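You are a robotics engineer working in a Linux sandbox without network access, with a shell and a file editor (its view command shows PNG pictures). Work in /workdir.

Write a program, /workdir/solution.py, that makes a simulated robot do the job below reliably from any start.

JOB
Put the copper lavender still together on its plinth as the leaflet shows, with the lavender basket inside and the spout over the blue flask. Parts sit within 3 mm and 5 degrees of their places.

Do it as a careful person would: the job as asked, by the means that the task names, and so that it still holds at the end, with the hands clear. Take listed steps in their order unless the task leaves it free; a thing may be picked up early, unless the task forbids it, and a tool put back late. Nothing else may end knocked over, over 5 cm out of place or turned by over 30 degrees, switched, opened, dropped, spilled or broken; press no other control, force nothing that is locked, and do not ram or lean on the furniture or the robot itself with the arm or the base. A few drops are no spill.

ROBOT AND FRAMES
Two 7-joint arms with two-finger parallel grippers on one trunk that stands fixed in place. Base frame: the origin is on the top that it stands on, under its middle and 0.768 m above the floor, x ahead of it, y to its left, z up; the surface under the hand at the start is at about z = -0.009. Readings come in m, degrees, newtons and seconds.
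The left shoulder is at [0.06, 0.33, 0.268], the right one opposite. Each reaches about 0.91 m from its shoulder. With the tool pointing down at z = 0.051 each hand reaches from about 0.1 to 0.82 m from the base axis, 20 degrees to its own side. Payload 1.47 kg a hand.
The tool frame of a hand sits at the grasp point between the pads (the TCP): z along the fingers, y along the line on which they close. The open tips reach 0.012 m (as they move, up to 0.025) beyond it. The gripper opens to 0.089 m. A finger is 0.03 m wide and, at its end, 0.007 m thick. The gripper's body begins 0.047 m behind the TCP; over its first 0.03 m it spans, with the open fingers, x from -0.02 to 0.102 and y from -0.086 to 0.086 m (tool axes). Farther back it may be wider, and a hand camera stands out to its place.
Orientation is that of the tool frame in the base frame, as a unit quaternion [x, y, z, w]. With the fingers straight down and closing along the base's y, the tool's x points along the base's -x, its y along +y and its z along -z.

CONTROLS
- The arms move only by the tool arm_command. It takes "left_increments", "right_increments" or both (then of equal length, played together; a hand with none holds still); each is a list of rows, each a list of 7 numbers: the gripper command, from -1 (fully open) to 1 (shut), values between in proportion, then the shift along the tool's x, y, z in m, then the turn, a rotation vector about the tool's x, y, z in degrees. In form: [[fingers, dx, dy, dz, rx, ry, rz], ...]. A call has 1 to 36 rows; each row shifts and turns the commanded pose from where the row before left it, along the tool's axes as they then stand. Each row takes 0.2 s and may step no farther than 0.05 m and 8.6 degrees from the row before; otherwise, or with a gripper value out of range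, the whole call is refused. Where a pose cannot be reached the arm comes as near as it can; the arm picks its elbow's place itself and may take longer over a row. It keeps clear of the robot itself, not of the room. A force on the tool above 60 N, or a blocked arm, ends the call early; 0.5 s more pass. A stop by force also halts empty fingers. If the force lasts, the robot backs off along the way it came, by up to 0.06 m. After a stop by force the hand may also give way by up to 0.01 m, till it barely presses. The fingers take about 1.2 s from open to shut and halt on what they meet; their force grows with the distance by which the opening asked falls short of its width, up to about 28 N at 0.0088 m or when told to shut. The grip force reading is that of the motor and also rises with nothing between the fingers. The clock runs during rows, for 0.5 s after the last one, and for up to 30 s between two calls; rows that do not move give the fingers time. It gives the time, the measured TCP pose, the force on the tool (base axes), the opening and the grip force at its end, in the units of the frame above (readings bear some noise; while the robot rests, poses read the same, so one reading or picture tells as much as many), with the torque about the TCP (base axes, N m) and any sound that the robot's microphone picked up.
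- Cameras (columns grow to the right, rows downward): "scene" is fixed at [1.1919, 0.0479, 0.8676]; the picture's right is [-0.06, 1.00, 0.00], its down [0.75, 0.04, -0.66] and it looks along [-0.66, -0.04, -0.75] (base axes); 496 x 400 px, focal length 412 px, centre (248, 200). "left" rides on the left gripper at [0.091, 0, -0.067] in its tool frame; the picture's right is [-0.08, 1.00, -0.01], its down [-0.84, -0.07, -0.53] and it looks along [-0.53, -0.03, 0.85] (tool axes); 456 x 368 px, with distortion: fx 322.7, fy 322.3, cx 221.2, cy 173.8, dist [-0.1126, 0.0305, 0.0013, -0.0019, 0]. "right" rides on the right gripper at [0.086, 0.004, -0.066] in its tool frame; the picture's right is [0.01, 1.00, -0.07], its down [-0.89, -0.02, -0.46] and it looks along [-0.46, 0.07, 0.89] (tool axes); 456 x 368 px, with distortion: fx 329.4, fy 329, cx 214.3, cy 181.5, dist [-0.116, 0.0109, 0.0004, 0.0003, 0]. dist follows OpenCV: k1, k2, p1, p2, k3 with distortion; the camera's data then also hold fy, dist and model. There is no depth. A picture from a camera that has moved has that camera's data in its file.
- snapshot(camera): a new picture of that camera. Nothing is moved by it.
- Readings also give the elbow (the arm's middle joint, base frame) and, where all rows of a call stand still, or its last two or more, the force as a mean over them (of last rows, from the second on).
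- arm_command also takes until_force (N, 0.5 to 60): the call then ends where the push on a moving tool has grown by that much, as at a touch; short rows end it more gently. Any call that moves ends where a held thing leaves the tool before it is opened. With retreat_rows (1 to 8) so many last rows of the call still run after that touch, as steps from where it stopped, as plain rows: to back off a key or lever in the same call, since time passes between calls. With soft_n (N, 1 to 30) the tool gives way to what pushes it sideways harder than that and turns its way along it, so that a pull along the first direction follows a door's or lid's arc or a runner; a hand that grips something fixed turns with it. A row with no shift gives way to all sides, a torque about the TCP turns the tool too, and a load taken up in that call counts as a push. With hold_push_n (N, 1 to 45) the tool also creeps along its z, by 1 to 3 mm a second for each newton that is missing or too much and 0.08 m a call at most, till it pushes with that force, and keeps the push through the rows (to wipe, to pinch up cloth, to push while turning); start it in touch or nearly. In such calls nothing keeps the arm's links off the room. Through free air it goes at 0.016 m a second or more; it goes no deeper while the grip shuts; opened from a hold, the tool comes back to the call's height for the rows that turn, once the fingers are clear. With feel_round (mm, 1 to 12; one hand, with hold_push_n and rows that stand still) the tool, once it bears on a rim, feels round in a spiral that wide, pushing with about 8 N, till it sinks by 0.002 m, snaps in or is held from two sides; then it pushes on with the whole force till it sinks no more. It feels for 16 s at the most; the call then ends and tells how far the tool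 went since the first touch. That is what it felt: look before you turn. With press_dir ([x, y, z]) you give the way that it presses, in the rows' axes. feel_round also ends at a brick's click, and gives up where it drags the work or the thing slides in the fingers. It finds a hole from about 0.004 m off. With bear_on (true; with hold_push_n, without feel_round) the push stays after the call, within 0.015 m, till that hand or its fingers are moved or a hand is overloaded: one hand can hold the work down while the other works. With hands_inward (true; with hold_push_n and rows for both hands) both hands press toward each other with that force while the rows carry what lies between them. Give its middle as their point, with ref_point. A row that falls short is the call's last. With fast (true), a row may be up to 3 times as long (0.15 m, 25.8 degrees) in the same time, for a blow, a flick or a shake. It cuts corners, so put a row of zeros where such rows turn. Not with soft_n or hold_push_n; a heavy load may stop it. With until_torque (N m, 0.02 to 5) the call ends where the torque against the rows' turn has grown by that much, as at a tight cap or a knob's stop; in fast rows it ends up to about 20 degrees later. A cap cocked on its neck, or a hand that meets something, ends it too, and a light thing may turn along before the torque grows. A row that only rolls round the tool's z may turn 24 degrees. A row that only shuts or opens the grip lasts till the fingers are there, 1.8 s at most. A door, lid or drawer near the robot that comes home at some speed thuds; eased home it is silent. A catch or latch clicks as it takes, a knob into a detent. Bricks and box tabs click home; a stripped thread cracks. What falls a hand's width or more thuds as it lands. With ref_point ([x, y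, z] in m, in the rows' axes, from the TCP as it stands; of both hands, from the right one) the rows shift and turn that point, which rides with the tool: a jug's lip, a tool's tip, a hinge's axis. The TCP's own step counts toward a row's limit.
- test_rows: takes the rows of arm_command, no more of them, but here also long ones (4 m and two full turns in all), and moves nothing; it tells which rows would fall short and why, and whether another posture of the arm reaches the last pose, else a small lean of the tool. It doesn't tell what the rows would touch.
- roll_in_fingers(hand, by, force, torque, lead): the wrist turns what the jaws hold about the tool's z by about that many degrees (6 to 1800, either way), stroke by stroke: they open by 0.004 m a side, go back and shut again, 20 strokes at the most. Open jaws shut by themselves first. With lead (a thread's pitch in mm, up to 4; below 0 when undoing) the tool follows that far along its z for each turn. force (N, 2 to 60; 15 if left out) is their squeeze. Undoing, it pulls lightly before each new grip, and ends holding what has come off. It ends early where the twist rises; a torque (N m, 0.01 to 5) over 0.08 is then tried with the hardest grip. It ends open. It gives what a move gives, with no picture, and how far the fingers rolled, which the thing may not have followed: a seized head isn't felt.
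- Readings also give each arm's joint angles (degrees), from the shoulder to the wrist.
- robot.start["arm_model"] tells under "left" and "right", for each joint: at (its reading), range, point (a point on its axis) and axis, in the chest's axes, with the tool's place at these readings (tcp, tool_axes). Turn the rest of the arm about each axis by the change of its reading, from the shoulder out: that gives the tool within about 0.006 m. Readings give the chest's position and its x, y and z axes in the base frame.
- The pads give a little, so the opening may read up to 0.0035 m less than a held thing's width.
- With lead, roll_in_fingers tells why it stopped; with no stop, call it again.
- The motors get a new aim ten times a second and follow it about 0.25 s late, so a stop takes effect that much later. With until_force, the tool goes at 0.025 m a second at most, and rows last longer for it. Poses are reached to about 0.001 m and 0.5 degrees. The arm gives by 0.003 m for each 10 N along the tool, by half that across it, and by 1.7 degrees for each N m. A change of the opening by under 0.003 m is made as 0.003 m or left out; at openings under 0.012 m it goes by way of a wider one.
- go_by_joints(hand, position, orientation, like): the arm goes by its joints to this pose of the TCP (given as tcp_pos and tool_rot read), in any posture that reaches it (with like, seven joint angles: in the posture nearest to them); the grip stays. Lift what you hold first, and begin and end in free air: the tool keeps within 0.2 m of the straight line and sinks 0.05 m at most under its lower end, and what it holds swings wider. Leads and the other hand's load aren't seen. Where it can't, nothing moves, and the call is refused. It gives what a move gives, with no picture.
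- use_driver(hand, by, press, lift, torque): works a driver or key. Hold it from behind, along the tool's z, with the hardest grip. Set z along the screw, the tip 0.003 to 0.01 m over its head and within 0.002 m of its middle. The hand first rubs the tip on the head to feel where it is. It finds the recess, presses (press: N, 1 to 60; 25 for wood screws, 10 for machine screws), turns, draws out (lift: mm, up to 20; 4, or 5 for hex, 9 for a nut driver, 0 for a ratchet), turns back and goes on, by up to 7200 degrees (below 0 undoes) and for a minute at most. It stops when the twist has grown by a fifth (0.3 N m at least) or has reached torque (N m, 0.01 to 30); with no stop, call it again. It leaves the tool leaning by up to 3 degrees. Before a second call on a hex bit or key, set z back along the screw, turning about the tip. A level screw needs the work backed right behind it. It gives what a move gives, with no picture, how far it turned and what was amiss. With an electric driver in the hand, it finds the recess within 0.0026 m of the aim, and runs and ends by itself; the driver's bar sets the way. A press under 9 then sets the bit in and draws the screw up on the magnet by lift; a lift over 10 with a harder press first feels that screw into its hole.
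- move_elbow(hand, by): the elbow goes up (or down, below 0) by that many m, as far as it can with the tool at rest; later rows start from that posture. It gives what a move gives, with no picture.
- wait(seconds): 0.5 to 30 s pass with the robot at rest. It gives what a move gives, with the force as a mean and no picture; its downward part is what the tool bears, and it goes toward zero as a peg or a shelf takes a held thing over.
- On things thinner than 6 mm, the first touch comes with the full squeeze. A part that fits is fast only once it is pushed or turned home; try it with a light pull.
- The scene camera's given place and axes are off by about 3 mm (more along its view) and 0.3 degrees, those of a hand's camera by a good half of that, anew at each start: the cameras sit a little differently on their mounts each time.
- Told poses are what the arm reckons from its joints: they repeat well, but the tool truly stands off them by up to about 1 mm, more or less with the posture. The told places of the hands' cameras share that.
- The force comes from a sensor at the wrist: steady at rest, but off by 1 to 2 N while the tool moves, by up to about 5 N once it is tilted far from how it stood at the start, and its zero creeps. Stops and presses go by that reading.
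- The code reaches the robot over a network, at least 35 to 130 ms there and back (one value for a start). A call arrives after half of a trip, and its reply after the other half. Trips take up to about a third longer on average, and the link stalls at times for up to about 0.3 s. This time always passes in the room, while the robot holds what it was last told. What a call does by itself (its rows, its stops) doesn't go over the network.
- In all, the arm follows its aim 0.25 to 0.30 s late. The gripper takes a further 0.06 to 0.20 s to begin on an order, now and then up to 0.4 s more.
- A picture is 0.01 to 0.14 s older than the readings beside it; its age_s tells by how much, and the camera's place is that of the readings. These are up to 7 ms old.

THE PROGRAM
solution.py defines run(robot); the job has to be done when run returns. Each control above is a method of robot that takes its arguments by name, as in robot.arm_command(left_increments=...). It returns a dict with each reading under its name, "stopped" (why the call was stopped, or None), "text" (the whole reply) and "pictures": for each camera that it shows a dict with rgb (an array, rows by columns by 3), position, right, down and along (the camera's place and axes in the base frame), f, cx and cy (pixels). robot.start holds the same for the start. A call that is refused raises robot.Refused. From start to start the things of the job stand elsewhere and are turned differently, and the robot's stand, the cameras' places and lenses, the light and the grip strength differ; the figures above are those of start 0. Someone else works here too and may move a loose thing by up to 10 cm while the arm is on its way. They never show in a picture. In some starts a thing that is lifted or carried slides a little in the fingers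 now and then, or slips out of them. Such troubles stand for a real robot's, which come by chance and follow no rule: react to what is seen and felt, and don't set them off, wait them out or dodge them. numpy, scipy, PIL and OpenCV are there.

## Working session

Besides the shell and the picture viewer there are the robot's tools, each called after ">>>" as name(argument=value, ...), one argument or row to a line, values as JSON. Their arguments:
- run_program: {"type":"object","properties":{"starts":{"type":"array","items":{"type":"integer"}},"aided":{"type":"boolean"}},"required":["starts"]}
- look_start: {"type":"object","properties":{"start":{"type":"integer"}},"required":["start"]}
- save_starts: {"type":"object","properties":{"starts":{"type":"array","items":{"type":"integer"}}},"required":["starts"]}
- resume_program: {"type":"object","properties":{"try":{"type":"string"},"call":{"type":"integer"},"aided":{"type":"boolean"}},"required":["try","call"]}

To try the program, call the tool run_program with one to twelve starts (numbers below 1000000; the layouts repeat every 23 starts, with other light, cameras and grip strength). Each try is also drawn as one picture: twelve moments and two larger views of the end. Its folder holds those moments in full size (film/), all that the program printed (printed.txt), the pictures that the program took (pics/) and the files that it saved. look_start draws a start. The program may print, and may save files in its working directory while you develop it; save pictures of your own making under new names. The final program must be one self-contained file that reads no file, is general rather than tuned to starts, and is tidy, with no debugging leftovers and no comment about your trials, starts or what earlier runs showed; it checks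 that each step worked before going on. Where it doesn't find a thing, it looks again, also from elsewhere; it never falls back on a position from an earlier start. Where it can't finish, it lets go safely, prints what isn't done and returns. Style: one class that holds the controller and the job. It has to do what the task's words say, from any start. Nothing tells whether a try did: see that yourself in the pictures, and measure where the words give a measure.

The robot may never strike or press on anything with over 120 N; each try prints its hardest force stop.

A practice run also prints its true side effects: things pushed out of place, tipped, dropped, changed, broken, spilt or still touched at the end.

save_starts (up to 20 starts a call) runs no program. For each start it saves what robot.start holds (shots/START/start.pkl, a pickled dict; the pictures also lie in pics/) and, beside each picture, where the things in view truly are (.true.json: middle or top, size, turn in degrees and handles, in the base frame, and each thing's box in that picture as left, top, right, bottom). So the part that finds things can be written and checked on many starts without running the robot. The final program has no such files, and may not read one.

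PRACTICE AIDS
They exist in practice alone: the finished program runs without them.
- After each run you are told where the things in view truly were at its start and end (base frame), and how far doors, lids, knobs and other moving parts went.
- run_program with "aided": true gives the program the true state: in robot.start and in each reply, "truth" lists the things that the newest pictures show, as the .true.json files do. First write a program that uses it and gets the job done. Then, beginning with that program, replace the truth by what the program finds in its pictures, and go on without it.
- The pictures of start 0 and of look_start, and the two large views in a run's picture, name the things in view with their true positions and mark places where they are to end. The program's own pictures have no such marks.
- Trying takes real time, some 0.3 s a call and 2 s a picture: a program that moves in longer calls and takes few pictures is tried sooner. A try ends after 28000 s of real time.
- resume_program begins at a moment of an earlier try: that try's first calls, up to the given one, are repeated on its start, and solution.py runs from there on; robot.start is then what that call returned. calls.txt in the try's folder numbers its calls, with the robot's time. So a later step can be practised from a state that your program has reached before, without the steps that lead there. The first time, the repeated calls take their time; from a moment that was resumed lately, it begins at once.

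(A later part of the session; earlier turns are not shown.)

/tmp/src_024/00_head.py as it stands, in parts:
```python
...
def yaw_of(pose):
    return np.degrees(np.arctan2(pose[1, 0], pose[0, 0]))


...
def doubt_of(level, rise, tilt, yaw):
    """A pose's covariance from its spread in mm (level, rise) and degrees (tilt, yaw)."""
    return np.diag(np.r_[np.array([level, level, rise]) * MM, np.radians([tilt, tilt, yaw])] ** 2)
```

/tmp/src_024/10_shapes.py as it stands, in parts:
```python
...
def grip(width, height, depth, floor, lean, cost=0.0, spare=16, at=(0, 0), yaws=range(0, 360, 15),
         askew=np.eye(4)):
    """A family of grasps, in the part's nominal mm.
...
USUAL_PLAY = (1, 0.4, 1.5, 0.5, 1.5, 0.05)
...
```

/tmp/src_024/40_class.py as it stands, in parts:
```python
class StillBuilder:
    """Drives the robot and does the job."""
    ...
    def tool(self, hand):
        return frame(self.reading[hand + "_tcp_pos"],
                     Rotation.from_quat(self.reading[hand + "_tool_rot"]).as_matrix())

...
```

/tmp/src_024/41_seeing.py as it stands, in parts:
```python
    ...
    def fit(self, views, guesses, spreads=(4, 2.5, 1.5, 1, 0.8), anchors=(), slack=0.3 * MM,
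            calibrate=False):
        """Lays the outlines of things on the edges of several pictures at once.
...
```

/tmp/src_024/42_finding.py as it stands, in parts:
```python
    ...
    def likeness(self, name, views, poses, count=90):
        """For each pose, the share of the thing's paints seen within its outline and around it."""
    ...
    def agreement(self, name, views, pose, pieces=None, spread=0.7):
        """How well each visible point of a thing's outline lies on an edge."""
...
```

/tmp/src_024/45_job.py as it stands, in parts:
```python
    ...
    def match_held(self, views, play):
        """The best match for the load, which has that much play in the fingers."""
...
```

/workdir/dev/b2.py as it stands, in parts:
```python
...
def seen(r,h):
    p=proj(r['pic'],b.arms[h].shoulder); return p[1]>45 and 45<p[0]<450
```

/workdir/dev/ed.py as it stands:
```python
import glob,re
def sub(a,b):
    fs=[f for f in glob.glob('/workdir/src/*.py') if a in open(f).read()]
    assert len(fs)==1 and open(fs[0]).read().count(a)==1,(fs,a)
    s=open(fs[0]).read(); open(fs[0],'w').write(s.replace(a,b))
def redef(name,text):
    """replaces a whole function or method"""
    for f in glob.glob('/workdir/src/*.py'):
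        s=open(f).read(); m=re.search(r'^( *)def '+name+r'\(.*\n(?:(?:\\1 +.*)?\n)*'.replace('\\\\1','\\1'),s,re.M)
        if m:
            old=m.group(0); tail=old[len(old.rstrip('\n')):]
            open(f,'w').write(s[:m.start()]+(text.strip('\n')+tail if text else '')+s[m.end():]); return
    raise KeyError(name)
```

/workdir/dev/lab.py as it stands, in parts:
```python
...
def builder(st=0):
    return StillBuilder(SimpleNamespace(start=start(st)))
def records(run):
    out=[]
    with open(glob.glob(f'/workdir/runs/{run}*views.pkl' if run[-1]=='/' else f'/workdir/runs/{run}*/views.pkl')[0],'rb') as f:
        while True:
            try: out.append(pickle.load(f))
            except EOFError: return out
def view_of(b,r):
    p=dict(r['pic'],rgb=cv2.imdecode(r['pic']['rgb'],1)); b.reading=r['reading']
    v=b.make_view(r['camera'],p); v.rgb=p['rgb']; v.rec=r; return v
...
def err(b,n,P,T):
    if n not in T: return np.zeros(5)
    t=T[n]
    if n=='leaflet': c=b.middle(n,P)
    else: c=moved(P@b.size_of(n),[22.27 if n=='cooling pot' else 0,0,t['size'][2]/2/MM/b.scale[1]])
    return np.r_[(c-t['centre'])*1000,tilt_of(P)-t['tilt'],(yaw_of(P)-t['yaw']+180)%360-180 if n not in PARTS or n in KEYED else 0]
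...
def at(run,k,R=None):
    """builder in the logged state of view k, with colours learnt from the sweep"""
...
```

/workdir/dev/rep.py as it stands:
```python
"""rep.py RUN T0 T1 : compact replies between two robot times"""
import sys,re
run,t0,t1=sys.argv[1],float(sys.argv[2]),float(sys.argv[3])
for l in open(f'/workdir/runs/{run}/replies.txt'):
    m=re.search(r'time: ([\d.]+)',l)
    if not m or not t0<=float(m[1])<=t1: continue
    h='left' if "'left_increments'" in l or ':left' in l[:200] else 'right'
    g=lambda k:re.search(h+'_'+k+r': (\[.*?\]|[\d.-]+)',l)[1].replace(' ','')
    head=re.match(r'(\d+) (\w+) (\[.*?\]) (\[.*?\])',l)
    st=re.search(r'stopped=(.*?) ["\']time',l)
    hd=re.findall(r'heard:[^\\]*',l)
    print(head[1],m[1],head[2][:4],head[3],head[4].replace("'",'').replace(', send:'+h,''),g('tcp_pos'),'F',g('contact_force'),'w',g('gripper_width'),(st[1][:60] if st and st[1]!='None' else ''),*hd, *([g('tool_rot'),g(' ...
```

```bash
cd /workdir && cat > dev/t21.py <<'E'
from lab import *
R=records('024_start210/'); last=None
for k,r in enumerate(R[:125]):
    t=r['truth'].get('station'); 
    if t is None or 'station' not in r['poses']: continue
    cur=(tuple(t['centre']),t['yaw'],tuple(np.round(r['poses']['station'][:2,3]*1000,1)),round(yaw_of(r['poses']['station']),1))
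    if cur!=last: print(k,round(r['reading']['time']),r['tag'],cur)
    last=cur
E
cd dev && OMP_NUM_THREADS=1 python3 t21.py; sed -n 60,95p ../runs/024_start210/log.txt | cut -c1-200; python3 rep.py 024_start210 230 236 | cut -c1-260;  python3 rep.py 024_start210 286 345 | cut -c1-260 | grep -i "lower"
```

```text
3 27 sweep: ((0.447, 0.051, 0.051), 39.0, (np.float64(447.3), np.float64(47.8)), np.float64(39.1))
10 88 survey: ((0.447, 0.051, 0.051), 39.0, (np.float64(447.4), np.float64(50.0)), np.float64(39.2))
16 126 inspect:burner ((0.447, 0.051, 0.051), 39.0, (np.float64(447.1), np.float64(50.2)), np.float64(39.2))
36 257 see_held:burner ((0.446, 0.052, 0.051), 39.0, (np.float64(447.1), np.float64(50.2)), np.float64(39.2))
51 351 see_held:burner ((0.445, 0.053, 0.051), 38.0, (np.float64(447.1), np.float64(50.2)), np.float64(39.2))
102 709 inspect:fire ring ((0.446, 0.052, 0.051), 38.0, (np.float64(447.1), np.float64(50.2)), np.float64(39.2))
[500s v73 cpu0.5] see_held:burner err [-0.2 -0.6  0.3] tilt 0.3/1 grip [-1.5  0.2 31.7] [75.  -0.8  0.1] w 46.8 q [28. 28. 10. 28. 29.  6.  4.  4. 29.]
[514s v75 cpu0.7] see_held:burner err [-1.2 -0.5  0.1] tilt 0.3/1 grip [-1.5  0.2 31.7] [75.  -0.8  0.1] w 46.8 q [28. 27.  9. 27. 28.  6.  4.  3.]
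[520s v75 cpu0.0] lower:left 11.0
[531s v77 cpu1.3] inspect:burner err [ 2.8 -3.   1.2] tilt 0.0/0 off [-0.1  0.8  1.4] tilt 0.1 yaw -131.4 misfit 0.42 q 0.47/1
[540s v79 cpu1.2] inspect:fire ring err [ 0.3 -2.3 -0.8] tilt 0.0/0 at [195 -39   6] tilt 0.0 q 0.65/1
[540s v79 cpu3.7] choose_grasp:fire ring goals 24 cost 0.7 left lean 0 w 5.8 grip [ 0.  42.7 49.6]
[557s v82 cpu0.2] see_held:fire ring err [-0.5 -0.5 -0.1] tilt 0.1/0 grip [-0.5 43.  49.6] [30.  0.  0.] w 6.0 q [64. 65. 65.]
   INJECT fire ring 2
   MISHAP ['', 'work:', 'put:fire ring'] the fire ring slipped out of the fingers
[588s v87 cpu1.2] inspect:burner err [ 1.6 -1.9  0.9] tilt 0.0/0 off [-0.3  2.4  1.1] tilt 0.1 yaw 145.6 misfit 0.84 q 0.58/2
[588s v87 cpu3.3] check_still: ['burner'] [] q 0.00/0
[598s v89 cpu3.7] seek:fire ring err [-0.3 -2.1 -2.2] tilt 0.2/0 at [231 -15   5] tilt 0.2 q 0.62/18
[610s v91 cpu1.3] inspect:fire ring err [ 2.3 -3.8 -0.4] tilt 0.0/0 at [234 -16   7] tilt 0.0 q 0.64/1
[610s v91 cpu3.8] choose_grasp:fire ring goals 24 cost 0.5 right lean 0 w 5.8 grip [ -0.  -42.7  49.6]
[631s v93 cpu0.0] lower:right 2.0
[635s v94 cpu0.2] see_held:fire ring err [-0.5 -0.2 -0.8] tilt 0.2/0 grip [ -0.2 -43.4  49.6] [-45.    0.2  -0.1] w 6.0 q [73. 76. 66.]
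[640s v95 cpu0.2] see_held:fire ring err [-0.7 -0.8 -0.3] tilt 0.1/0 grip [ -0.2 -43.3  49.6] [-45.    0.2   0.1] w 6.0 q [70. 65.]
[647s v95 cpu0.0] lower:right 13.4
[649s v96 cpu0.2] see_held:fire ring err [-0.2 -0.8 -0.8] tilt 0.1/0 grip [ -0.1 -43.2  49.6] [-45.    0.2   0. ] w 6.0 q [70. 64.]
[657s v96 cpu0.0] right_arm:left still 0.10 [  6.6 -54.7  13.7 142.8  23.3  79.1 133.9]
[663s v97 cpu0.0] right_arm:left still 0.09 [  2.7 -31.4 -24.4 110.7 -12.6  98.2  14.6]
[666s v98 cpu0.3] see_held:fire ring err [ 0.7 -0.9  0.2] tilt 0.4/0 grip [  0.5 -42.6  48.6] [-45.    0.2   0.3] w 6.0 q [61.]
[673s v98 cpu0.0] lower:right 14.2
[676s v99 cpu0.2] see_held:fire ring err [-0.1 -0.5 -1.2] tilt 0.2/0 grip [ -0.1 -43.   49.6] [-45.    0.2   0.1] w 6.0 q [70. 66.]
[682s v99 cpu0.0] lower:right 13.2
[685s v100 cpu0.2] see_held:fire ring err [ 0.2  0.2 -0.8] tilt 0.1/0 grip [  0.  -43.4  49.6] [-45.    0.1   0.1] w 6.0 q [73. 69.]
[692s v100 cpu0.0] lower:right 13.2
[695s v101 cpu0.2] see_held:fire ring err [-0.4 -0.5 -1.2] tilt 0.5/1 grip [ -0.  -43.4  49.6] [-45.    0.1   0. ] w 6.0 q [71. 68.]
[703s v101 cpu0.0] lower:right 10.8
[712s v103 cpu1.3] inspect:fire ring err [ 0.1 -0.5  0.3] tilt 0.0/0 off [0.4 2.4 0.9] tilt 0.1 yaw 104.1 misfit 0.84 q 0.67/1
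[712s v103 cpu4.0] choose_grasp:fire ring goals 24 cost 1.3 right lean 0 w 5.8 grip [  0.  -42.7  49.6]
[730s v106 cpu0.2] see_held:fire ring err [ 0.3 -0.4  1.1] tilt 0.2/0 grip [  0.7 -42.2  49.6] [-135.     0.1    0.2] w 5.6 q [72. 72. 67.]
[734s v107 cpu0.2] see_held:fire ring err [ 0.5 -0.2  0.9] tilt 0.1/0 grip [  0.7 -42.1  49.6] [-135.     0.1    0.3] w 5.6 q [72. 67.]
[741s v107 cpu0.0] lower:right 9.1
[751s v109 cpu1.1] inspect:fire ring err [ 0.7 -1.3 -1.4] tilt 0.0/0 off [ 0.3  1.4 -0.7] tilt 0.1 yaw 168.7 misfit 0.50 q 0.53/1
[773s v111 cpu1.5] inspect:boiler err [ 0.6 -0.5 -0.7] tilt 0.0/0 at [702 336   6] tilt 0.0 q 0.68/1
113 230.7 arm_ [2] [put:burner, see_held:burner] [0.3795,-0.006,0.0763] F [-0.2,-0.2,-0.7] w 0.0468 
115 232.6 arm_ [2] [put:burner] [0.3756,-0.0061,0.0667] F [-0.1,-0.3,-0.4] w 0.0468 
116 233.4 arm_ [1] [put:burner, lower:left] [0.3767,-0.0066,0.0651] F [1.4,-0.5,1.4] w 0.0468 
117 234.4 arm_ [9] [put:burner, lower:left] [0.3768,-0.0067,0.0649] F [0.7,-0.7,0.3] w 0.0468 stopped in row 2 (left hand): the force on the tool changed 
118 235.4 arm_ [2] [put:burner] [0.3749,-0.0063,0.0767] F [-0.1,-0.2,-0.7] w 0.0468 
153 289.9 arm_ [1] [put:burner, lower:left] [0.3811,-0.0037,0.0674] F [-0.2,-0.1,0.5] w 0.0468 stopped in row 1 (left hand): the force on the tool changed 
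164 306.0 arm_ [2] [put:burner, lower:left] [0.3742,-0.01,0.0676] F [-0.4,-0.2,0.5] w 0.0468 stopped in row 2 (left hand): the force on the tool changed 
175 323.7 arm_ [2] [put:burner, lower:left] [0.3812,-0.0094,0.0674] F [-0.2,-0.1,0.6] w 0.0468 stopped in row 2 (left hand): the force on the tool changed 
186 341.6 arm_ [1] [put:burner, lower:left] [0.3759,-0.0043,0.0652] F [2.1,-1.6,2.6] w 0.0468 
187 342.9 arm_ [9] [put:burner, lower:left] [0.376,-0.0049,0.064] F [2.6,-2.2,-0.1] w 0.0468 stopped in row 3 (left hand): the force on the tool changed 
188 344.1 arm_ [9] [put:burner, lower:left] [0.3748,-0.0036,0.0643] F [0.0,-0.2,-0.5] w 0.0468 stopped in row 3 (left hand): the force on the tool changed 
```

```bash
cd /workdir && cat > dev/t22.py <<'E'
from lab import *
import sys
for run in sorted(glob.glob('/workdir/runs/'+sys.argv[1]+'*')):
    run=run.split('/')[-1]; R=records(run+'/')
    ks=[k for k,r in enumerate(R) if r['tag']=='check_still:' and R[k-1]['tag']!='check_still:']
    for k in ks:
        b,_=at(run,k,R); V=[view_of(b,R[j]) for j in range(k,k+3) if j<len(R) and R[j]['tag']=='check_still:']; T=R[k+len(V)-1]['truth']
        known=b.poses['station']; t=T['station']
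        b4=b.agreement('station',V,known).mean()
        pose=b.fit(V,{"station":(known,doubt_of(6,0.01,0.01,1.5))},(8,5,3,2,1,0.7))["station"]
        before,after=(b.agreement("station",V,e).mean() for e in (known,pose))
        print(run,k,[v.camera[0] for v in V],'true-known',np.round((np.array(t['centre'][:2])-known[:2,3])*1000,1),round(t['yaw']-yaw_of(known),1),'fit-known',np.round((pose-known)[:2,3]*1000,1),round(yaw_of(pose)-yaw_of(known),2),f'{b4:.2f} {before:.2f} {after:.2f}',flush=True)
E
cd dev && OMP_NUM_THREADS=1 python3 t22.py 024_start210; OMP_NUM_THREADS=1 python3 t22.py 021 & OMP_NUM_THREADS=1 python3 t22.py 020 > /tmp/o20.txt; wait; cat /tmp/o20.txt
```

```text
024_start210 83 ['l', 'l', 'l'] true-known [-2.1  2.8] -1.2 fit-known [-0.2  1.5] -0.25 0.43 0.41 0.45
024_start210 147 ['r', 'r', 'r'] true-known [-1.1  1.8] -1.2 fit-known [-0.8  0.3] -0.26 0.57 0.59 0.61
024_start210 169 ['r', 'r', 'r'] true-known [-1.1  1.8] -1.2 fit-known [-0.8  0.3] -0.17 0.58 0.60 0.62
024_start210 206 ['l', 'l', 'l'] true-known [-1.1  1.8] -1.2 fit-known [0.2 0.4] -0.01 0.47 0.47 0.47
024_start210 233 ['r', 'r', 'r'] true-known [-1.1  1.8] -1.2 fit-known [-0.9  0.1] -0.16 0.55 0.56 0.58
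021_start113 45 ['l', 'l', 'l'] true-known [-0.6 -0.1] -0.4 fit-known [-0.  -0.2] -0.02 0.62 0.63 0.64
021_start113 127 ['r', 'r', 'r'] true-known [-0.6 -0.1] -0.4 fit-known [-0.4  0. ] 0.06 0.60 0.61 0.62
021_start129 106 ['r', 'r', 'r'] true-known [0.1 1. ] 0.4 fit-known [0.5 0.7] 0.01 0.55 0.57 0.62
021_start16 127 ['r', 'r', 'r'] true-known [-0.5 -0.6] -0.1 fit-known [-0.4 -0.8] 0.11 0.58 0.57 0.63
021_start25 121 ['r', 'r', 'r'] true-known [-1.   0.6] -0.4 fit-known [-0.8 -0.3] 0.04 0.48 0.55 0.60
021_start31 52 ['l', 'l', 'l'] true-known [ 0.4 -0.8] 0.2 fit-known [-0.1  0.5] -0.06 0.58 0.60 0.62
021_start31 103 ['l', 'l', 'l'] true-known [ 0.4 -0.8] 0.2 fit-known [ 0. -0.] -0.07 0.58 0.59 0.59
021_start31 140 ['r', 'r', 'r'] true-known [ 0.4 -0.8] 0.2 fit-known [ 0.4 -0.4] 0.06 0.59 0.59 0.62
021_start36 110 ['r', 'r', 'r'] true-known [0.5 1. ] 0.1 fit-known [-0.6  1.2] 0.1 0.47 0.50 0.64
021_start37 45 ['r', 'r', 'r'] true-known [-0.4 -0.2] 0.3 fit-known [-0.5 -0.3] -0.07 0.57 0.58 0.63
021_start37 136 ['r', 'r', 'r'] true-known [-0.4 -0.2] 0.3 fit-known [-0.6 -0.4] -0.03 0.55 0.56 0.62
021_start65 105 ['r', 'r', 'r'] true-known [ 0.5 -0.7] 0.2 fit-known [ 0.3 -0.3] 0.04 0.54 0.57 0.58
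021_start66 78 ['r', 'r', 'r'] true-known [-0.4 -0.2] 0.3 fit-known [ 0.2 -0.1] -0.04 0.57 0.59 0.59
021_start66 122 ['r', 'r', 'r'] true-known [-0.4 -0.2] 0.3 fit-known [ 0.4 -0.2] -0.03 0.50 0.52 0.54
021_start87 50 ['r', 'r', 'r'] true-known [ 0.4 -0.4] -0.2 fit-known [0.1 0.1] 0.0 0.59 0.60 0.60
021_start87 126 ['r', 'r', 'r'] true-known [ 0.4 -0.4] -0.2 fit-known [0.2 0.2] 0.01 0.56 0.58 0.58
020_start106 78 ['r', 'r', 'r'] true-known [ 0.1 -0.5] 0.3 fit-known [-0.  -0.7] -0.06 0.56 0.59 0.62
020_start106 149 ['r', 'r', 'r'] true-known [ 0.1 -0.5] 0.3 fit-known [ 0.  -0.8] -0.04 0.53 0.56 0.61
020_start41 111 ['r', 'r', 'r'] true-known [0.5 0.7] -0.2 fit-known [-0.1  0.1] -0.03 0.57 0.57 0.57
020_start44 112 ['r', 'r', 'r'] true-known [-0.1  0.9] -0.3 fit-known [-0.2  0.2] -0.0 0.62 0.65 0.66
020_start45 105 ['r', 'r', 'r'] true-known [ 0.6 -0.9] 0.4 fit-known [0.5 0.2] 0.02 0.58 0.58 0.60
020_start55 114 ['r', 'r', 'r'] true-known [-0.7  0.4] -0.4 fit-known [0.3 0.3] -0.01 0.66 0.69 0.71
020_start58 108 ['l', 'l', 'l'] true-known [-0.  -0.6] -0.3 fit-known [ 0.5 -0.5] 0.02 0.56 0.58 0.62
020_start70 109 ['r', 'r', 'r'] true-known [ 0.7 -0.8] -0.3 fit-known [-0.4  0.1] 0.07 0.58 0.60 0.62
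020_start71 110 ['r', 'r', 'r'] true-known [-0.1  0.7] -0.4 fit-known [ 0.  -0.1] -0.02 0.62 0.63 0.63
020_start73 114 ['r', 'r', 'r'] true-known [0.8 0.5] -0.3 fit-known [-0.6 -0.3] 0.19 0.52 0.55 0.59
020_start80 84 ['r', 'r', 'r'] true-known [ 0.  -0.1] -0.4 fit-known [ 0. -0.] 0.04 0.58 0.59 0.59
020_start80 105 ['l', 'l', 'r'] true-known [ 0.  -0.1] -0.4 fit-known [ 0.5 -0.6] -0.04 0.54 0.55 0.59
020_start80 132 ['r', 'r', 'r'] true-known [ 0.  -0.1] -0.4 fit-known [-0.4  0.1] 0.05 0.52 0.56 0.57
020_start86 61 ['r', 'r', 'r'] true-known [-0.1 -0.3] -0.4 fit-known [ 0.3 -0.3] 0.01 0.61 0.64 0.65
020_start86 116 ['r', 'r', 'r'] true-known [-0.1 -0.3] -0.4 fit-known [0.2 0.3] -0.0 0.60 0.63 0.64
020_start90 111 ['r', 'r', 'r'] true-known [-0.5 -0.1] -0.4 fit-known [ 0.  -0.2] 0.02 0.65 0.66 0.67
```

```bash
cd /workdir && python3 - <<'E'
import sys; sys.path.insert(0,'dev')
from ed import sub
sub('''        shares = self.agreement(name, views, pose) * min(1, self.likeness(name, views, [pose])[0, 0] / 0.2)
''','''        enough_paint = 0.08 if self.held and self.held.name == name else 0.2
        shares = self.agreement(name, views, pose) * min(1, self.likeness(name, views, [pose])[0, 0] / enough_paint)
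''')
E
cat > dev/t23.py <<'E'
from lab import *
import sys
new=StillBuilder.match
def old(self,*a,**k):
    h,self.held=self.held,None
    try: return new(self,*a,**k)
    finally: self.held=h
for run in sorted(glob.glob('/workdir/runs/'+sys.argv[1]+'*')):
    run=run.split('/')[-1]; R=records(run+'/'); n=0; seen=Counter()
    for k,r in enumerate(R):
        if not(r['tag'].startswith('see_held') and r['held'] and r['camera']==r['held']['hand']): continue
        b=builder(0); b.poses,b.scale,b.mount_fix,b.placed=dict(r['poses']),r['scale'],r['fix'],r['placed']; b.held=SimpleNamespace(**r['held']); vars(b).update(r['more'])
        v=view_of(b,r); name=b.held.name; P=b.tool(b.held.hand)@b.held.grip
        if name=='pipe' and abs(b.held.grip[1,1])>0.9: continue
        L=b.likeness(name,[v],[P])[0,0]; n+=1
        if L>0.24 or seen[name]>3: continue
        seen[name]+=1; out=[]
        for f in (old,new):
            StillBuilder.match=f; m=b.match_held([v],USUAL_PLAY); out.append(f"q {m.quality:.2f} {np.round(err(b,name,m.pose,r['truth'])[:4],1)}")
        print(run,k,name,f'L {L:.2f}',*out,flush=True)
    print(run,n,'views')
E
cd dev; export OMP_NUM_THREADS=1; (python3 t23.py 024 > /tmp/a.txt; ) & (python3 t23.py 021 > /tmp/b.txt; python3 t23.py 020 >> /tmp/b.txt); wait; cat /tmp/a.txt /tmp/b.txt | grep -v views | cut -c1-150; grep -h views /tmp/a.txt /tmp/b.txt | awk '{s+=$2} END {print s}'
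```

```text
024_start207 30 burner L 0.22 q 0.56 [ 0.8  0.5  1.1 -0.5] q 0.56 [ 0.8  0.5  1.1 -0.5]
024_start207 63 boiler L 0.24 q 0.54 [ 0.1 -0.5  0.3 -0.5] q 0.54 [ 0.1 -0.5  0.3 -0.5]
024_start207 70 column L 0.23 q 0.59 [ 0.2 -0.  -0.2  0.4] q 0.59 [ 0.2 -0.  -0.2  0.4]
024_start207 74 column L 0.23 q 0.54 [ 0.1 -0.2 -0.3 -0.3] q 0.54 [ 0.1 -0.2 -0.3 -0.3]
024_start207 94 basket L 0.18 q 0.57 [ 0.3  0.2 -0.1 -0.3] q 0.57 [ 0.3  0.2 -0.1 -0.3]
024_start207 116 flask L 0.15 q 0.43 [-0.4  1.1 -0.3  0.1] q 0.56 [-0.4  1.1 -0.3  0.1]
024_start207 126 cooling pot L 0.24 q 0.59 [0.8 0.9 0.8 0.1] q 0.59 [0.8 0.9 0.8 0.1]
024_start208 147 cooling pot L 0.24 q 0.54 [ 2.9 -1.2  2.1  0.2] q 0.54 [ 2.9 -1.2  2.1  0.2]
024_start210 20 burner L 0.18 q 0.49 [-0.4 -0.5  0.3  1. ] q 0.53 [-0.4 -0.5  0.3  1. ]
024_start210 21 burner L 0.15 q 0.26 [ 0.1 -0.8  0.5 -0.6] q 0.46 [ 0.1 -0.8  0.5 -0.6]
024_start210 23 burner L 0.15 q 0.26 [ 0.1 -0.8  0.5 -0.6] q 0.46 [ 0.1 -0.8  0.5 -0.6]
024_start210 24 burner L 0.15 q 0.29 [-0.3 -0.9  0.  -0.7] q 0.48 [-0.3 -0.9  0.  -0.7]
024_start210 114 boiler L 0.19 q 0.54 [ 0.7 -0.4 -0.8  0.4] q 0.58 [ 0.7 -0.4 -0.8  0.4]
024_start210 115 boiler L 0.20 q 0.53 [ 1.1 -1.4  0.4 -0.7] q 0.53 [ 1.1 -1.4  0.4 -0.7]
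024_start210 122 column L 0.13 q 0.33 [-0.6  0.1 -0.   1.8] q 0.51 [-0.6  0.1 -0.   1.8]
024_start210 123 column L 0.11 q 0.23 [-0.3 -1.4  0.1 -0.8] q 0.41 [-0.3 -1.4  0.1 -0.8]
024_start210 125 column L 0.12 q 0.25 [-0.3 -1.3  0.1 -0.8] q 0.41 [-0.3 -1.3  0.1 -0.8]
024_start210 160 dome L 0.24 q 0.69 [ 0.4 -0.5 -0.1  0.2] q 0.69 [ 0.4 -0.5 -0.1  0.2]
024_start210 161 dome L 0.23 q 0.54 [-0.  -0.7 -0.3 -0.1] q 0.54 [-0.  -0.7 -0.3 -0.1]
024_start210 168 flask L 0.08 q 0.28 [-0.   0.3 -0.   0.1] q 0.64 [-0.   0.3 -0.   0.1]
024_start210 178 flask L 0.23 q 0.64 [-1.  -2.8  0.4 -0.6] q 0.64 [-1.  -2.8  0.4 -0.6]
024_start210 193 cooling pot L 0.10 q 0.19 [-0.8 -0.5 -0.6  0.5] q 0.42 [-0.8 -0.5 -0.6  0.5]
024_start210 194 cooling pot L 0.13 q 0.28 [ 0.1  0.5 -0.7  0.4] q 0.45 [ 0.1  0.5 -0.7  0.4]
024_start210 196 cooling pot L 0.12 q 0.28 [ 0.1 -0.5 -0.7  0.4] q 0.45 [ 0.1 -0.5 -0.7  0.4]
024_start211 62 boiler L 0.21 q 0.47 [-0.4 -0.4  1.4 -0.1] q 0.47 [-0.4 -0.4  1.4 -0.1]
024_start211 89 column L 0.23 q 0.58 [ 0.2 -0.2  1.   0.2] q 0.58 [ 0.2 -0.2  1.   0.2]
024_start211 121 cooling pot L 0.24 q 0.52 [-0.6 -2.1 -0.1  2.7] q 0.52 [-0.6 -2.1 -0.1  2.7]
024_start211 122 cooling pot L 0.20 q 0.48 [ 1.   1.6  1.1 -0.9] q 0.48 [ 1.   1.6  1.1 -0.9]
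024_start212 55 boiler L 0.21 q 0.54 [1.  1.  1.7 0.1] q 0.54 [1.  1.  1.7 0.1]
024_start212 56 boiler L 0.23 q 0.55 [ 0.8 -0.6  1.3  0.1] q 0.55 [ 0.8 -0.6  1.3  0.1]
024_start212 63 column L 0.15 q 0.41 [ 0.4 -1.3  1.4  2.1] q 0.54 [ 0.4 -1.3  1.4  2.1]
024_start212 64 column L 0.19 q 0.47 [ 0.2  0.1  0.9 -0.2] q 0.52 [ 0.2  0.1  0.9 -0.2]
024_start212 91 basket L 0.24 q 0.56 [ 0.6  1.2 -0.1  0.4] q 0.56 [ 0.6  1.2 -0.1  0.4]
024_start212 113 flask L 0.18 q 0.61 [0.3 0.7 0.5 0.7] q 0.63 [0.3 0.7 0.5 0.7]
024_start212 122 cooling pot L 0.14 q 0.45 [-0.1 -2.3  0.9  0.6] q 0.60 [-0.1 -2.3  0.9  0.6]
024_start212 123 cooling pot L 0.15 q 0.43 [ 0.1 -1.2  1.2  0.4] q 0.55 [ 0.1 -1.2  1.2  0.4]
024_start212 140 cooling pot L 0.21 q 0.63 [0.  0.2 0.6 0.2] q 0.63 [0.  0.2 0.6 0.2]
024_start212 151 cooling pot L 0.24 q 0.65 [ 0.1  0.  -0.3  0.2] q 0.65 [ 0.1  0.  -0.3  0.2]
024_start213 28 fire ring L 0.23 q 0.78 [ 0.4 -0.4  0.6  0.2] q 0.78 [ 0.4 -0.4  0.6  0.2]
024_start213 42 fire ring L 0.24 q 0.65 [ 0.9  0.2 -0.4  0.2] q 0.65 [ 0.9  0.2 -0.4  0.2]
024_start213 49 boiler L 0.23 q 0.47 [ 0.8  0.7 -0.3  0.3] q 0.47 [ 0.8  0.7 -0.3  0.3]
024_start213 57 column L 0.21 q 0.65 [0.3 0.4 0.8 0.2] q 0.65 [0.3 0.4 0.8 0.2]
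024_start213 74 column L 0.21 q 0.49 [-0.8  0.4  0.4  2. ] q 0.50 [-0.8  0.4  0.4  2. ]
024_start213 75 column L 0.18 q 0.45 [-0.6  1.7 -3.2  2.1] q 0.50 [-0.6  1.7 -3.2  2.1]
024_start213 76 column L 0.19 q 0.49 [-0.6  2.1 -3.7 -1.4] q 0.52 [-0.6  2.1 -3.7 -1.4]
024_start213 128 cooling pot L 0.14 q 0.41 [-1.2  1.   0.3  1.5] q 0.52 [-1.2  1.   0.3  1.5]
024_start213 139 cooling pot L 0.17 q 0.46 [-0.2  0.2 -0.4  1.8] q 0.58 [-0.2  0.2 -0.4  1.8]
024_start213 140 cooling pot L 0.14 q 0.40 [ 0.4  1.9  0.8 -0.5] q 0.54 [ 0.4  1.9  0.8 -0.5]
024_start214 45 boiler L 0.22 q 0.61 [-0.5  0.1  0.3  0.6] q 0.61 [-0.5  0.1  0.3  0.6]
024_start214 46 boiler L 0.19 q 0.54 [ 0.2  0.1  0.6 -0.6] q 0.55 [ 0.2  0.1  0.6 -0.6]
024_start214 53 column L 0.23 q 0.62 [-0.2  0.2 -0.7  0.4] q 0.62 [-0.2  0.2 -0.7  0.4]
024_start214 68 column L 0.22 q 0.54 [0.9 0.4 0.  0.2] q 0.54 [0.9 0.4 0.  0.2]
024_start214 69 column L 0.18 q 0.55 [ 0.3 -0.6 -0.4  0. ] q 0.56 [ 0.3 -0.6 -0.4  0. ]
024_start214 103 dome L 0.23 q 0.70 [-0.2  0.8 -0.3  0.1] q 0.70 [-0.2  0.8 -0.3  0.1]
024_start214 120 cooling pot L 0.17 q 0.40 [-1.6 -1.9 -0.3  1.4] q 0.49 [-1.6 -1.9 -0.3  1.4]
024_start214 131 cooling pot L 0.19 q 0.46 [-1.6 -1.6 -0.7  1.4] q 0.55 [-1.6 -1.6 -0.7  1.4]
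024_start214 132 cooling pot L 0.16 q 0.45 [ 0.1  2.4 -0.5 -0.4] q 0.54 [ 0.1  2.4 -0.5 -0.4]
024_start218 21 burner L 0.20 q 0.50 [-0.7 -0.   0.6 -0.7] q 0.50 [-0.7 -0.   0.6 -0.7]
024_start227 20 burner L 0.17 q 0.57 [-0.5  1.   1.3  0.7] q 0.59 [-0.5  1.   1.3  0.7]
024_start227 21 burner L 0.15 q 0.37 [-0.9  0.9  0.5 -0.4] q 0.49 [-0.9  0.9  0.5 -0.4]
024_start227 63 column L 0.23 q 0.54 [0.4 0.1 1.5 0.3] q 0.54 [0.4 0.1 1.5 0.3]
024_start227 98 basket L 0.13 q 0.47 [ 1.  -3.8  1.7 -1.2] q 0.53 [ 1.  -3.8  1.7 -1.2]
021_start113 20 burner L 0.16 q 0.47 [-0.5  0.4  0.7  0.6] q 0.56 [-0.5  0.4  0.7  0.6]
021_start113 21 burner L 0.24 q 0.51 [ 0.3  0.7  1.  -0.7] q 0.51 [ 0.3  0.7  1.  -0.7]
021_start113 36 boiler L 0.18 q 0.52 [0.7 0.3 0.2 0.3] q 0.58 [0.7 0.3 0.2 0.3]
021_start113 37 boiler L 0.22 q 0.59 [ 1.  -0.5  0.8  0.2] q 0.59 [ 1.  -0.5  0.8  0.2]
021_start113 44 column L 0.16 q 0.48 [0.5 0.1 0.6 0.3] q 0.58 [0.5 0.1 0.6 0.3]
021_start113 59 column L 0.17 q 0.46 [ 0.  -0.5  0.3  0.3] q 0.58 [ 0.  -0.5  0.3  0.3]
021_start113 60 column L 0.18 q 0.48 [-0.2 -0.7  0.4 -0.7] q 0.55 [-0.2 -0.7  0.4 -0.7]
021_start113 75 dome L 0.21 q 0.73 [ 0.3 -0.3  1.1  0.1] q 0.73 [ 0.3 -0.3  1.1  0.1]
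021_start113 76 dome L 0.22 q 0.55 [ 0.8 -1.2  2.5  1.2] q 0.55 [ 0.8 -1.2  2.5  1.2]
021_start113 83 flask L 0.22 q 0.64 [ 0.2 -0.4  0.6  0.9] q 0.64 [ 0.2 -0.4  0.6  0.9]
021_start113 92 cooling pot L 0.14 q 0.33 [ 0.1 -1.   1.1  2.1] q 0.47 [ 0.1 -1.   1.1  2.1]
021_start113 93 cooling pot L 0.14 q 0.38 [ 1.  -0.6  2.2  3.1] q 0.50 [ 1.  -0.6  2.2  3.1]
021_start113 94 cooling pot L 0.15 q 0.43 [-0.3 -0.4  1.7 -2. ] q 0.55 [-0.3 -0.4  1.7 -2. ]
021_start113 100 cooling pot L 0.22 q 0.58 [-0.7  0.3  0.7  0.2] q 0.58 [-0.7  0.3  0.7  0.2]
021_start16 44 column L 0.21 q 0.48 [ 1.3 -0.1 -0.2  2.8] q 0.48 [ 1.3 -0.1 -0.2  2.8]
021_start16 45 column L 0.15 q 0.31 [ 0.6  1.1 -0.1 -2.2] q 0.41 [ 0.6  1.1 -0.1 -2.2]
021_start16 50 column L 0.22 q 0.51 [0.6 0.2 0.8 0.3] q 0.51 [0.6 0.2 0.8 0.3]
021_start16 51 column L 0.23 q 0.49 [1.  0.6 0.1 0.3] q 0.49 [1.  0.6 0.1 0.3]
021_start16 83 cooling pot L 0.14 q 0.35 [ 0.3 -0.5  0.8  1.1] q 0.46 [ 0.3 -0.5  0.8  1.1]
021_start16 84 cooling pot L 0.15 q 0.39 [ 2.   2.5  0.3 -1. ] q 0.51 [ 2.   2.5  0.3 -1. ]
021_start25 20 burner L 0.14 q 0.38 [ 0.8 -0.4  2.3  0.4] q 0.55 [ 0.8 -0.4  2.3  0.4]
021_start25 21 burner L 0.15 q 0.42 [0.5 0.2 1.3 0. ] q 0.54 [0.5 0.2 1.3 0. ]
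021_start25 40 boiler L 0.19 q 0.64 [1.5 0.6 1.4 0.6] q 0.64 [1.5 0.6 1.4 0.6]
021_start25 41 boiler L 0.19 q 0.57 [ 0.4 -0.7  1.9 -0.3] q 0.60 [ 0.4 -0.7  1.9 -0.3]
021_start25 48 column L 0.15 q 0.35 [ 0.5 -1.4  1.3  1.5] q 0.49 [ 0.5 -1.4  1.3  1.5]
021_start25 49 column L 0.17 q 0.49 [-0.7  1.7 -2.4  2.3] q 0.47 [ 0.1  1.1  1.2 -1.1]
021_start25 50 column L 0.18 q 0.48 [-0.8  1.2 -2.9 -1.9] q 0.53 [-0.8  1.2 -2.9 -1.9]
021_start25 65 dome L 0.15 q 0.51 [ 0.8 -1.1  1.1  0.4] q 0.74 [ 0.8 -1.1  1.1  0.4]
021_start25 66 dome L 0.17 q 0.49 [-0.1 -1.1  1.3  0.4] q 0.63 [-0.1 -1.1  1.3  0.4]
021_start25 82 cooling pot L 0.12 q 0.23 [1.6 0.2 0.3 2. ] q 0.42 [1.6 0.2 0.3 2. ]
021_start25 83 cooling pot L 0.11 q 0.28 [0.7 0.6 0.4 1.3] q 0.54 [0.7 0.6 0.4 1.3]
021_start25 85 cooling pot L 0.11 q 0.28 [0.7 0.7 0.4 1.4] q 0.54 [0.7 0.7 0.4 1.4]
021_start31 37 boiler L 0.23 q 0.51 [ 0.1 -0.1  0.4  0.2] q 0.51 [ 0.1 -0.1  0.4  0.2]
021_start31 44 column L 0.19 q 0.55 [ 2.  -0.1  0.8  0.7] q 0.60 [ 2.  -0.1  0.8  0.7]
021_start31 45 column L 0.14 q 0.43 [ 1.3 -0.6  0.5 -0.7] q 0.57 [ 1.3 -0.6  0.5 -0.7]
021_start31 89 cooling pot L 0.13 q 0.36 [-1.4 -0.4 -0.3  1. ] q 0.51 [-1.4 -0.4 -0.3  1. ]
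021_start31 90 cooling pot L 0.10 q 0.25 [ 1.3  1.8 -0.4 -0.7] q 0.49 [ 1.3  1.8 -0.4 -0.7]
021_start31 92 cooling pot L 0.11 q 0.28 [ 1.3  1.9 -0.4 -0.8] q 0.50 [ 1.3  1.9 -0.4 -0.8]
021_start36 20 burner L 0.22 q 0.57 [0.  0.1 2.6 0.9] q 0.57 [0.  0.1 2.6 0.9]
021_start36 21 burner L 0.18 q 0.48 [-0.8  0.   2.9 -0.8] q 0.55 [-0.8  0.   2.9 -0.8]
021_start36 48 column L 0.20 q 0.40 [-0.7 -1.4  1.8  0.1] q 0.42 [-0.7 -1.4  1.8  0.1]
021_start36 81 cooling pot L 0.09 q 0.24 [-0.8  2.1  1.7  1.5] q 0.52 [-0.8  2.1  1.7  1.5]
021_start36 82 cooling pot L 0.10 q 0.26 [0.2 0.3 1.7 1.4] q 0.54 [0.2 0.3 1.7 1.4]
021_start36 84 cooling pot L 0.10 q 0.26 [0.2 0.2 1.7 1.3] q 0.53 [0.2 0.2 1.7 1.3]
021_start37 20 burner L 0.23 q 0.63 [0.4 0.8 0.7 0.5] q 0.63 [0.4 0.8 0.7 0.5]
021_start37 21 burner L 0.21 q 0.57 [ 0.3  1.   0.7 -0.5] q 0.57 [ 0.3  1.   0.7 -0.5]
021_start37 59 column L 0.22 q 0.60 [ 0.4 -0.4 -0.1  0.3] q 0.60 [ 0.4 -0.4 -0.1  0.3]
021_start37 100 cooling pot L 0.21 q 0.59 [ 0.7  1.3 -0.2  0.3] q 0.59 [ 0.7  1.3 -0.2  0.3]
021_start65 36 boiler L 0.22 q 0.44 [0.9 0.6 1.7 0.1] q 0.44 [0.9 0.6 1.7 0.1]
021_start65 45 column L 0.23 q 0.45 [-1.   0.9 -3.8  3. ] q 0.45 [-1.   0.9 -3.8  3. ]
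021_start65 61 dome L 0.21 q 0.67 [-0.6 -0.1 -0.7  0.6] q 0.67 [-0.6 -0.1 -0.7  0.6]
021_start65 62 dome L 0.23 q 0.64 [-0.4 -0.  -0.1  0.2] q 0.64 [-0.4 -0.  -0.1  0.2]
021_start65 69 flask L 0.10 q 0.34 [-1.   0.4 -0.9  0.2] q 0.69 [-1.   0.4 -0.9  0.2]
021_start65 70 flask L 0.11 q 0.31 [ 0.9  1.7 -0.6 -0.1] q 0.64 [ 0.9  1.7 -0.6 -0.1]
021_start66 21 burner L 0.21 q 0.50 [0.5 0.6 2.3 0.2] q 0.50 [0.5 0.6 2.3 0.2]
021_start66 77 cooling pot L 0.19 q 0.33 [-0.5 -0.4  2.4 -0.7] q 0.36 [-0.5 -0.4  2.4 -0.7]
021_start66 88 cooling pot L 0.20 q 0.55 [-0.6 -0.7  1.2 -0.5] q 0.55 [-0.6 -0.7  1.2 -0.5]
021_start66 89 cooling pot L 0.21 q 0.47 [0.6 0.6 1.8 0.2] q 0.47 [0.6 0.6 1.8 0.2]
021_start87 21 burner L 0.23 q 0.48 [ 0.5  0.1  0.2 -0.9] q 0.48 [ 0.5  0.1  0.2 -0.9]
021_start87 49 column L 0.22 q 0.64 [ 0.8 -0.2  0.3  0.2] q 0.64 [ 0.8 -0.2  0.3  0.2]
021_start87 66 column L 0.23 q 0.29 [-1.4  1.9  0.7  7. ] q 0.29 [-1.4  1.9  0.7  7. ]
021_start87 99 cooling pot L 0.21 q 0.62 [0.8 0.7 1.2 0.5] q 0.62 [0.8 0.7 1.2 0.5]
021_start87 100 cooling pot L 0.19 q 0.56 [-0.5  1.   1.5  0.1] q 0.62 [-0.5  1.   1.5  0.1]
020_start106 21 burner L 0.18 q 0.51 [-0.2 -0.1  1.9  0.5] q 0.56 [-0.2 -0.1  1.9  0.5]
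020_start106 45 column L 0.21 q 0.37 [-2.7 -0.6  0.7 -0.5] q 0.37 [-2.7 -0.6  0.7 -0.5]
020_start106 46 column L 0.23 q 0.46 [-1.9 -0.8 -3.9  2.2] q 0.46 [-1.9 -0.8 -3.9  2.2]
020_start106 47 column L 0.22 q 0.50 [-2.2 -0.1 -4.1 -1.6] q 0.50 [-2.2 -0.1 -4.1 -1.6]
020_start106 49 column L 0.22 q 0.48 [-2.1 -0.1 -4.  -1.6] q 0.48 [-2.1 -0.1 -4.  -1.6]
020_start106 65 basket L 0.21 q 0.45 [0.1 0.  0.1 0.1] q 0.45 [0.1 0.  0.1 0.1]
020_start106 99 dome L 0.23 q 0.48 [ 2.2 -1.  -1.5 -0.5] q 0.48 [ 2.2 -1.  -1.5 -0.5]
020_start106 100 dome L 0.22 q 0.52 [-0.6 -2.9 -1.6 -0.6] q 0.52 [-0.6 -2.9 -1.6 -0.6]
020_start106 123 cooling pot L 0.19 q 0.53 [0.9 1.2 0.7 0.1] q 0.60 [0.9 1.2 0.7 0.1]
020_start41 21 burner L 0.21 q 0.46 [-0.3 -0.9  0.3 -0.4] q 0.46 [-0.3 -0.9  0.3 -0.4]
020_start41 78 cooling pot L 0.24 q 0.51 [ 1.9 -0.3  2.  -0.6] q 0.51 [ 1.9 -0.3  2.  -0.6]
020_start44 77 cooling pot L 0.20 q 0.55 [-2.3 -1.4  0.1  1.1] q 0.55 [-2.3 -1.4  0.1  1.1]
020_start44 78 cooling pot L 0.23 q 0.52 [ 1.2 -1.3  2.1  2.5] q 0.52 [ 1.2 -1.3  2.1  2.5]
020_start45 36 boiler L 0.22 q 0.47 [-0.4 -0.5  1.  -1.2] q 0.47 [-0.4 -0.5  1.  -1.2]
020_start45 37 boiler L 0.22 q 0.53 [-1.1  0.7  1.1  0.2] q 0.53 [-1.1  0.7  1.1  0.2]
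020_start45 68 flask L 0.19 q 0.63 [-0.6  0.2  0.2  0.6] q 0.63 [-0.6  0.2  0.2  0.6]
020_start55 21 burner L 0.23 q 0.59 [ 0.5 -0.4  1.   0.2] q 0.59 [ 0.5 -0.4  1.   0.2]
020_start55 29 fire ring L 0.23 q 0.62 [-0.1 -0.3  0.8  0.2] q 0.62 [-0.1 -0.3  0.8  0.2]
020_start55 52 column L 0.09 q 0.16 [0.1 0.5 1.4 2.1] q 0.40 [0.1 0.5 1.4 2.1]
020_start55 53 column L 0.12 q 0.27 [-0.2 -0.2  0.4  0.8] q 0.45 [-0.2 -0.2  0.4  0.8]
020_start55 55 column L 0.11 q 0.24 [-0.  -0.1  0.4  0.8] q 0.43 [-0.  -0.1  0.4  0.8]
020_start55 87 cooling pot L 0.17 q 0.34 [-0.9 -1.1 -0.6  1.9] q 0.43 [-0.9 -1.1 -0.6  1.9]
020_start55 88 cooling pot L 0.18 q 0.50 [ 0.5  0.6  0.8 -1.4] q 0.54 [ 0.5  0.6  0.8 -1.4]
020_start58 20 burner L 0.16 q 0.47 [-0.2  0.6  0.6  0.5] q 0.61 [-0.2  0.6  0.6  0.5]
020_start58 21 burner L 0.15 q 0.40 [-0.5  0.9  0.6 -0.9] q 0.51 [-0.5  0.9  0.6 -0.9]
020_start58 48 column L 0.22 q 0.51 [ 0.2 -0.8 -3.   1.7] q 0.51 [ 0.2 -0.8 -3.   1.7]
020_start58 64 dome L 0.23 q 0.72 [-0.4  1.   1.1  0.2] q 0.72 [-0.4  1.   1.1  0.2]
020_start58 81 cooling pot L 0.17 q 0.51 [ 1.3 -0.2  1.6  0.2] q 0.61 [ 1.3 -0.2  1.6  0.2]
020_start58 82 cooling pot L 0.22 q 0.62 [0.2 1.6 0.5 0.3] q 0.62 [0.2 1.6 0.5 0.3]
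020_start70 21 burner L 0.21 q 0.52 [-0.7  1.2  0.7 -0.9] q 0.52 [-0.7  1.2  0.7 -0.9]
020_start70 36 boiler L 0.21 q 0.54 [ 0.1 -0.6  0.2  0.3] q 0.54 [ 0.1 -0.6  0.2  0.3]
020_start70 44 column L 0.12 q 0.29 [ 1.4 -0.6  1.5  3.8] q 0.45 [ 1.4 -0.6  1.5  3.8]
020_start70 45 column L 0.12 q 0.26 [-0.4  0.3  2.2  2.5] q 0.43 [-0.4  0.3  2.2  2.5]
020_start70 47 column L 0.13 q 0.27 [-0.6  0.2  2.2  2.3] q 0.44 [-0.6  0.2  2.2  2.3]
020_start70 48 column L 0.12 q 0.29 [-0.6  0.1  2.2  1.8] q 0.47 [-0.6  0.1  2.2  1.8]
020_start70 82 cooling pot L 0.24 q 0.58 [0.3 0.  0.5 0.2] q 0.58 [0.3 0.  0.5 0.2]
020_start70 83 cooling pot L 0.21 q 0.60 [0.  0.7 0.3 0.1] q 0.60 [0.  0.7 0.3 0.1]
020_start71 20 burner L 0.23 q 0.56 [-0.8  0.7  0.4  1.1] q 0.56 [-0.8  0.7  0.4  1.1]
020_start71 36 boiler L 0.24 q 0.57 [ 0.9 -0.3  0.4  0.5] q 0.57 [ 0.9 -0.3  0.4  0.5]
020_start71 37 boiler L 0.23 q 0.54 [ 0.4 -0.8  0.6 -0.5] q 0.54 [ 0.4 -0.8  0.6 -0.5]
020_start71 45 column L 0.21 q 0.61 [ 1.  -0.4  0.8  0.5] q 0.61 [ 1.  -0.4  0.8  0.5]
020_start71 74 flask L 0.13 q 0.31 [-0.4 -0.1  0.5  1. ] q 0.46 [-0.4 -0.1  0.5  1. ]
020_start71 83 cooling pot L 0.15 q 0.39 [ 1.1 -1.3  0.2  1.1] q 0.50 [ 1.1 -1.3  0.2  1.1]
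020_start71 84 cooling pot L 0.18 q 0.50 [ 1.5  0.3  0.6 -0.1] q 0.57 [ 1.5  0.3  0.6 -0.1]
020_start73 38 fire ring L 0.11 q 0.40 [-1.   0.7 -0.4  0.4] q 0.68 [-1.   0.7 -0.4  0.4]
020_start73 39 fire ring L 0.18 q 0.56 [-0.5 -0.1 -0.2  0.2] q 0.60 [-0.5 -0.1 -0.2  0.2]
020_start73 46 boiler L 0.21 q 0.56 [-0.4  0.   1.3 -0.9] q 0.56 [-0.4  0.   1.3 -0.9]
020_start73 47 boiler L 0.24 q 0.40 [-0.1 -0.6  1.1 -0.4] q 0.40 [-0.1 -0.6  1.1 -0.4]
020_start73 55 column L 0.20 q 0.57 [-0.6 -1.3  0.5  0.3] q 0.57 [-0.6 -1.3  0.5  0.3]
020_start73 79 flask L 0.19 q 0.57 [ 0.1 -1.1  0.7  0.3] q 0.61 [ 0.1 -1.1  0.7  0.3]
020_start73 87 cooling pot L 0.16 q 0.47 [ 0.9 -1.6  0.5  2.7] q 0.57 [ 0.9 -1.6  0.5  2.7]
020_start73 88 cooling pot L 0.20 q 0.52 [-0.7  1.1  0.2 -2.1] q 0.52 [-0.7  1.1  0.2 -2.1]
020_start80 20 burner L 0.23 q 0.45 [0.6 1.  1.6 0.1] q 0.45 [0.6 1.  1.6 0.1]
020_start80 21 burner L 0.19 q 0.44 [-0.   0.6  2.1  0.7] q 0.46 [-0.   0.6  2.1  0.7]
020_start80 37 boiler L 0.23 q 0.58 [0.3 1.2 0.6 0.6] q 0.58 [0.3 1.2 0.6 0.6]
020_start80 44 column L 0.22 q 0.62 [1.5 0.1 0.8 0.1] q 0.62 [1.5 0.1 0.8 0.1]
020_start80 52 basket L 0.22 q 0.43 [0.6 0.7 0.3 0.7] q 0.43 [0.6 0.7 0.3 0.7]
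020_start80 94 cooling pot L 0.23 q 0.51 [-1.1  1.   0.8  0. ] q 0.51 [-1.1  1.   0.8  0. ]
020_start80 95 cooling pot L 0.20 q 0.57 [-0.2  1.1  1.4  0.2] q 0.57 [-0.2  1.1  1.4  0.2]
020_start86 20 burner L 0.21 q 0.52 [-1.  -1.1 -0.9  1.1] q 0.52 [-1.  -1.1 -0.9  1.1]
020_start86 21 burner L 0.16 q 0.36 [-0.6 -0.4 -0.5 -0.5] q 0.46 [-0.6 -0.4 -0.5 -0.5]
020_start86 36 boiler L 0.23 q 0.63 [ 0.4  0.2  0.6 -0.8] q 0.63 [ 0.4  0.2  0.6 -0.8]
020_start86 37 boiler L 0.21 q 0.56 [ 0.4 -0.8  1.2 -0.4] q 0.56 [ 0.4 -0.8  1.2 -0.4]
020_start86 44 column L 0.20 q 0.52 [0.1 0.2 0.7 0.1] q 0.56 [0.1 0.2 0.7 0.1]
020_start86 45 column L 0.20 q 0.54 [-0.1  0.3  0.3  0.4] q 0.55 [-0.1  0.3  0.3  0.4]
020_start86 53 basket L 0.22 q 0.57 [-0.1  0.5  0.3  0.2] q 0.57 [-0.1  0.5  0.3  0.2]
020_start86 60 dome L 0.20 q 0.71 [0.2 0.1 0.2 0.1] q 0.73 [0.2 0.1 0.2 0.1]
020_start86 72 dome L 0.21 q 0.74 [ 0.5 -0.1 -0.1  0.1] q 0.74 [ 0.5 -0.1 -0.1  0.1]
020_start86 73 dome L 0.24 q 0.63 [ 0.  -0.4 -0.4  0.5] q 0.63 [ 0.  -0.4 -0.4  0.5]
020_start86 80 flask L 0.20 q 0.62 [-1.1  0.4  0.2  0.5] q 0.62 [-1.1  0.4  0.2  0.5]
020_start86 89 cooling pot L 0.17 q 0.50 [0.4 0.6 0.4 0.2] q 0.60 [0.4 0.6 0.4 0.2]
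020_start86 90 cooling pot L 0.22 q 0.58 [0.5 1.  1.  0.3] q 0.58 [0.5 1.  1.  0.3]
020_start90 20 burner L 0.17 q 0.44 [-0.1  0.4  0.2  0.8] q 0.50 [-0.1  0.4  0.2  0.8]
020_start90 21 burner L 0.20 q 0.52 [-0.3  0.2  0.1 -0.6] q 0.53 [-0.3  0.2  0.1 -0.6]
020_start90 36 boiler L 0.19 q 0.60 [ 0.2 -0.1 -0.5  0.4] q 0.62 [ 0.2 -0.1 -0.5  0.4]
020_start90 37 boiler L 0.18 q 0.52 [ 0.7 -1.   0.5  0.1] q 0.59 [ 0.7 -1.   0.5  0.1]
020_start90 44 column L 0.21 q 0.62 [0.3 0.2 0.1 0.1] q 0.62 [0.3 0.2 0.1 0.1]
020_start90 45 column L 0.19 q 0.47 [0.  0.1 0.1 0.2] q 0.50 [0.  0.1 0.1 0.2]
020_start90 77 cooling pot L 0.13 q 0.33 [-1.5 -0.6 -0.7  2.2] q 0.53 [-1.5 -0.6 -0.7  2.2]
020_start90 78 cooling pot L 0.15 q 0.40 [-0.7  0.5 -0.7 -1.1] q 0.50 [-0.7  0.5 -0.7 -1.1]
020_start90 84 cooling pot L 0.23 q 0.56 [-0.5  0.1  0.1  0.3] q 0.56 [-0.5  0.1  0.1  0.3]
735
```

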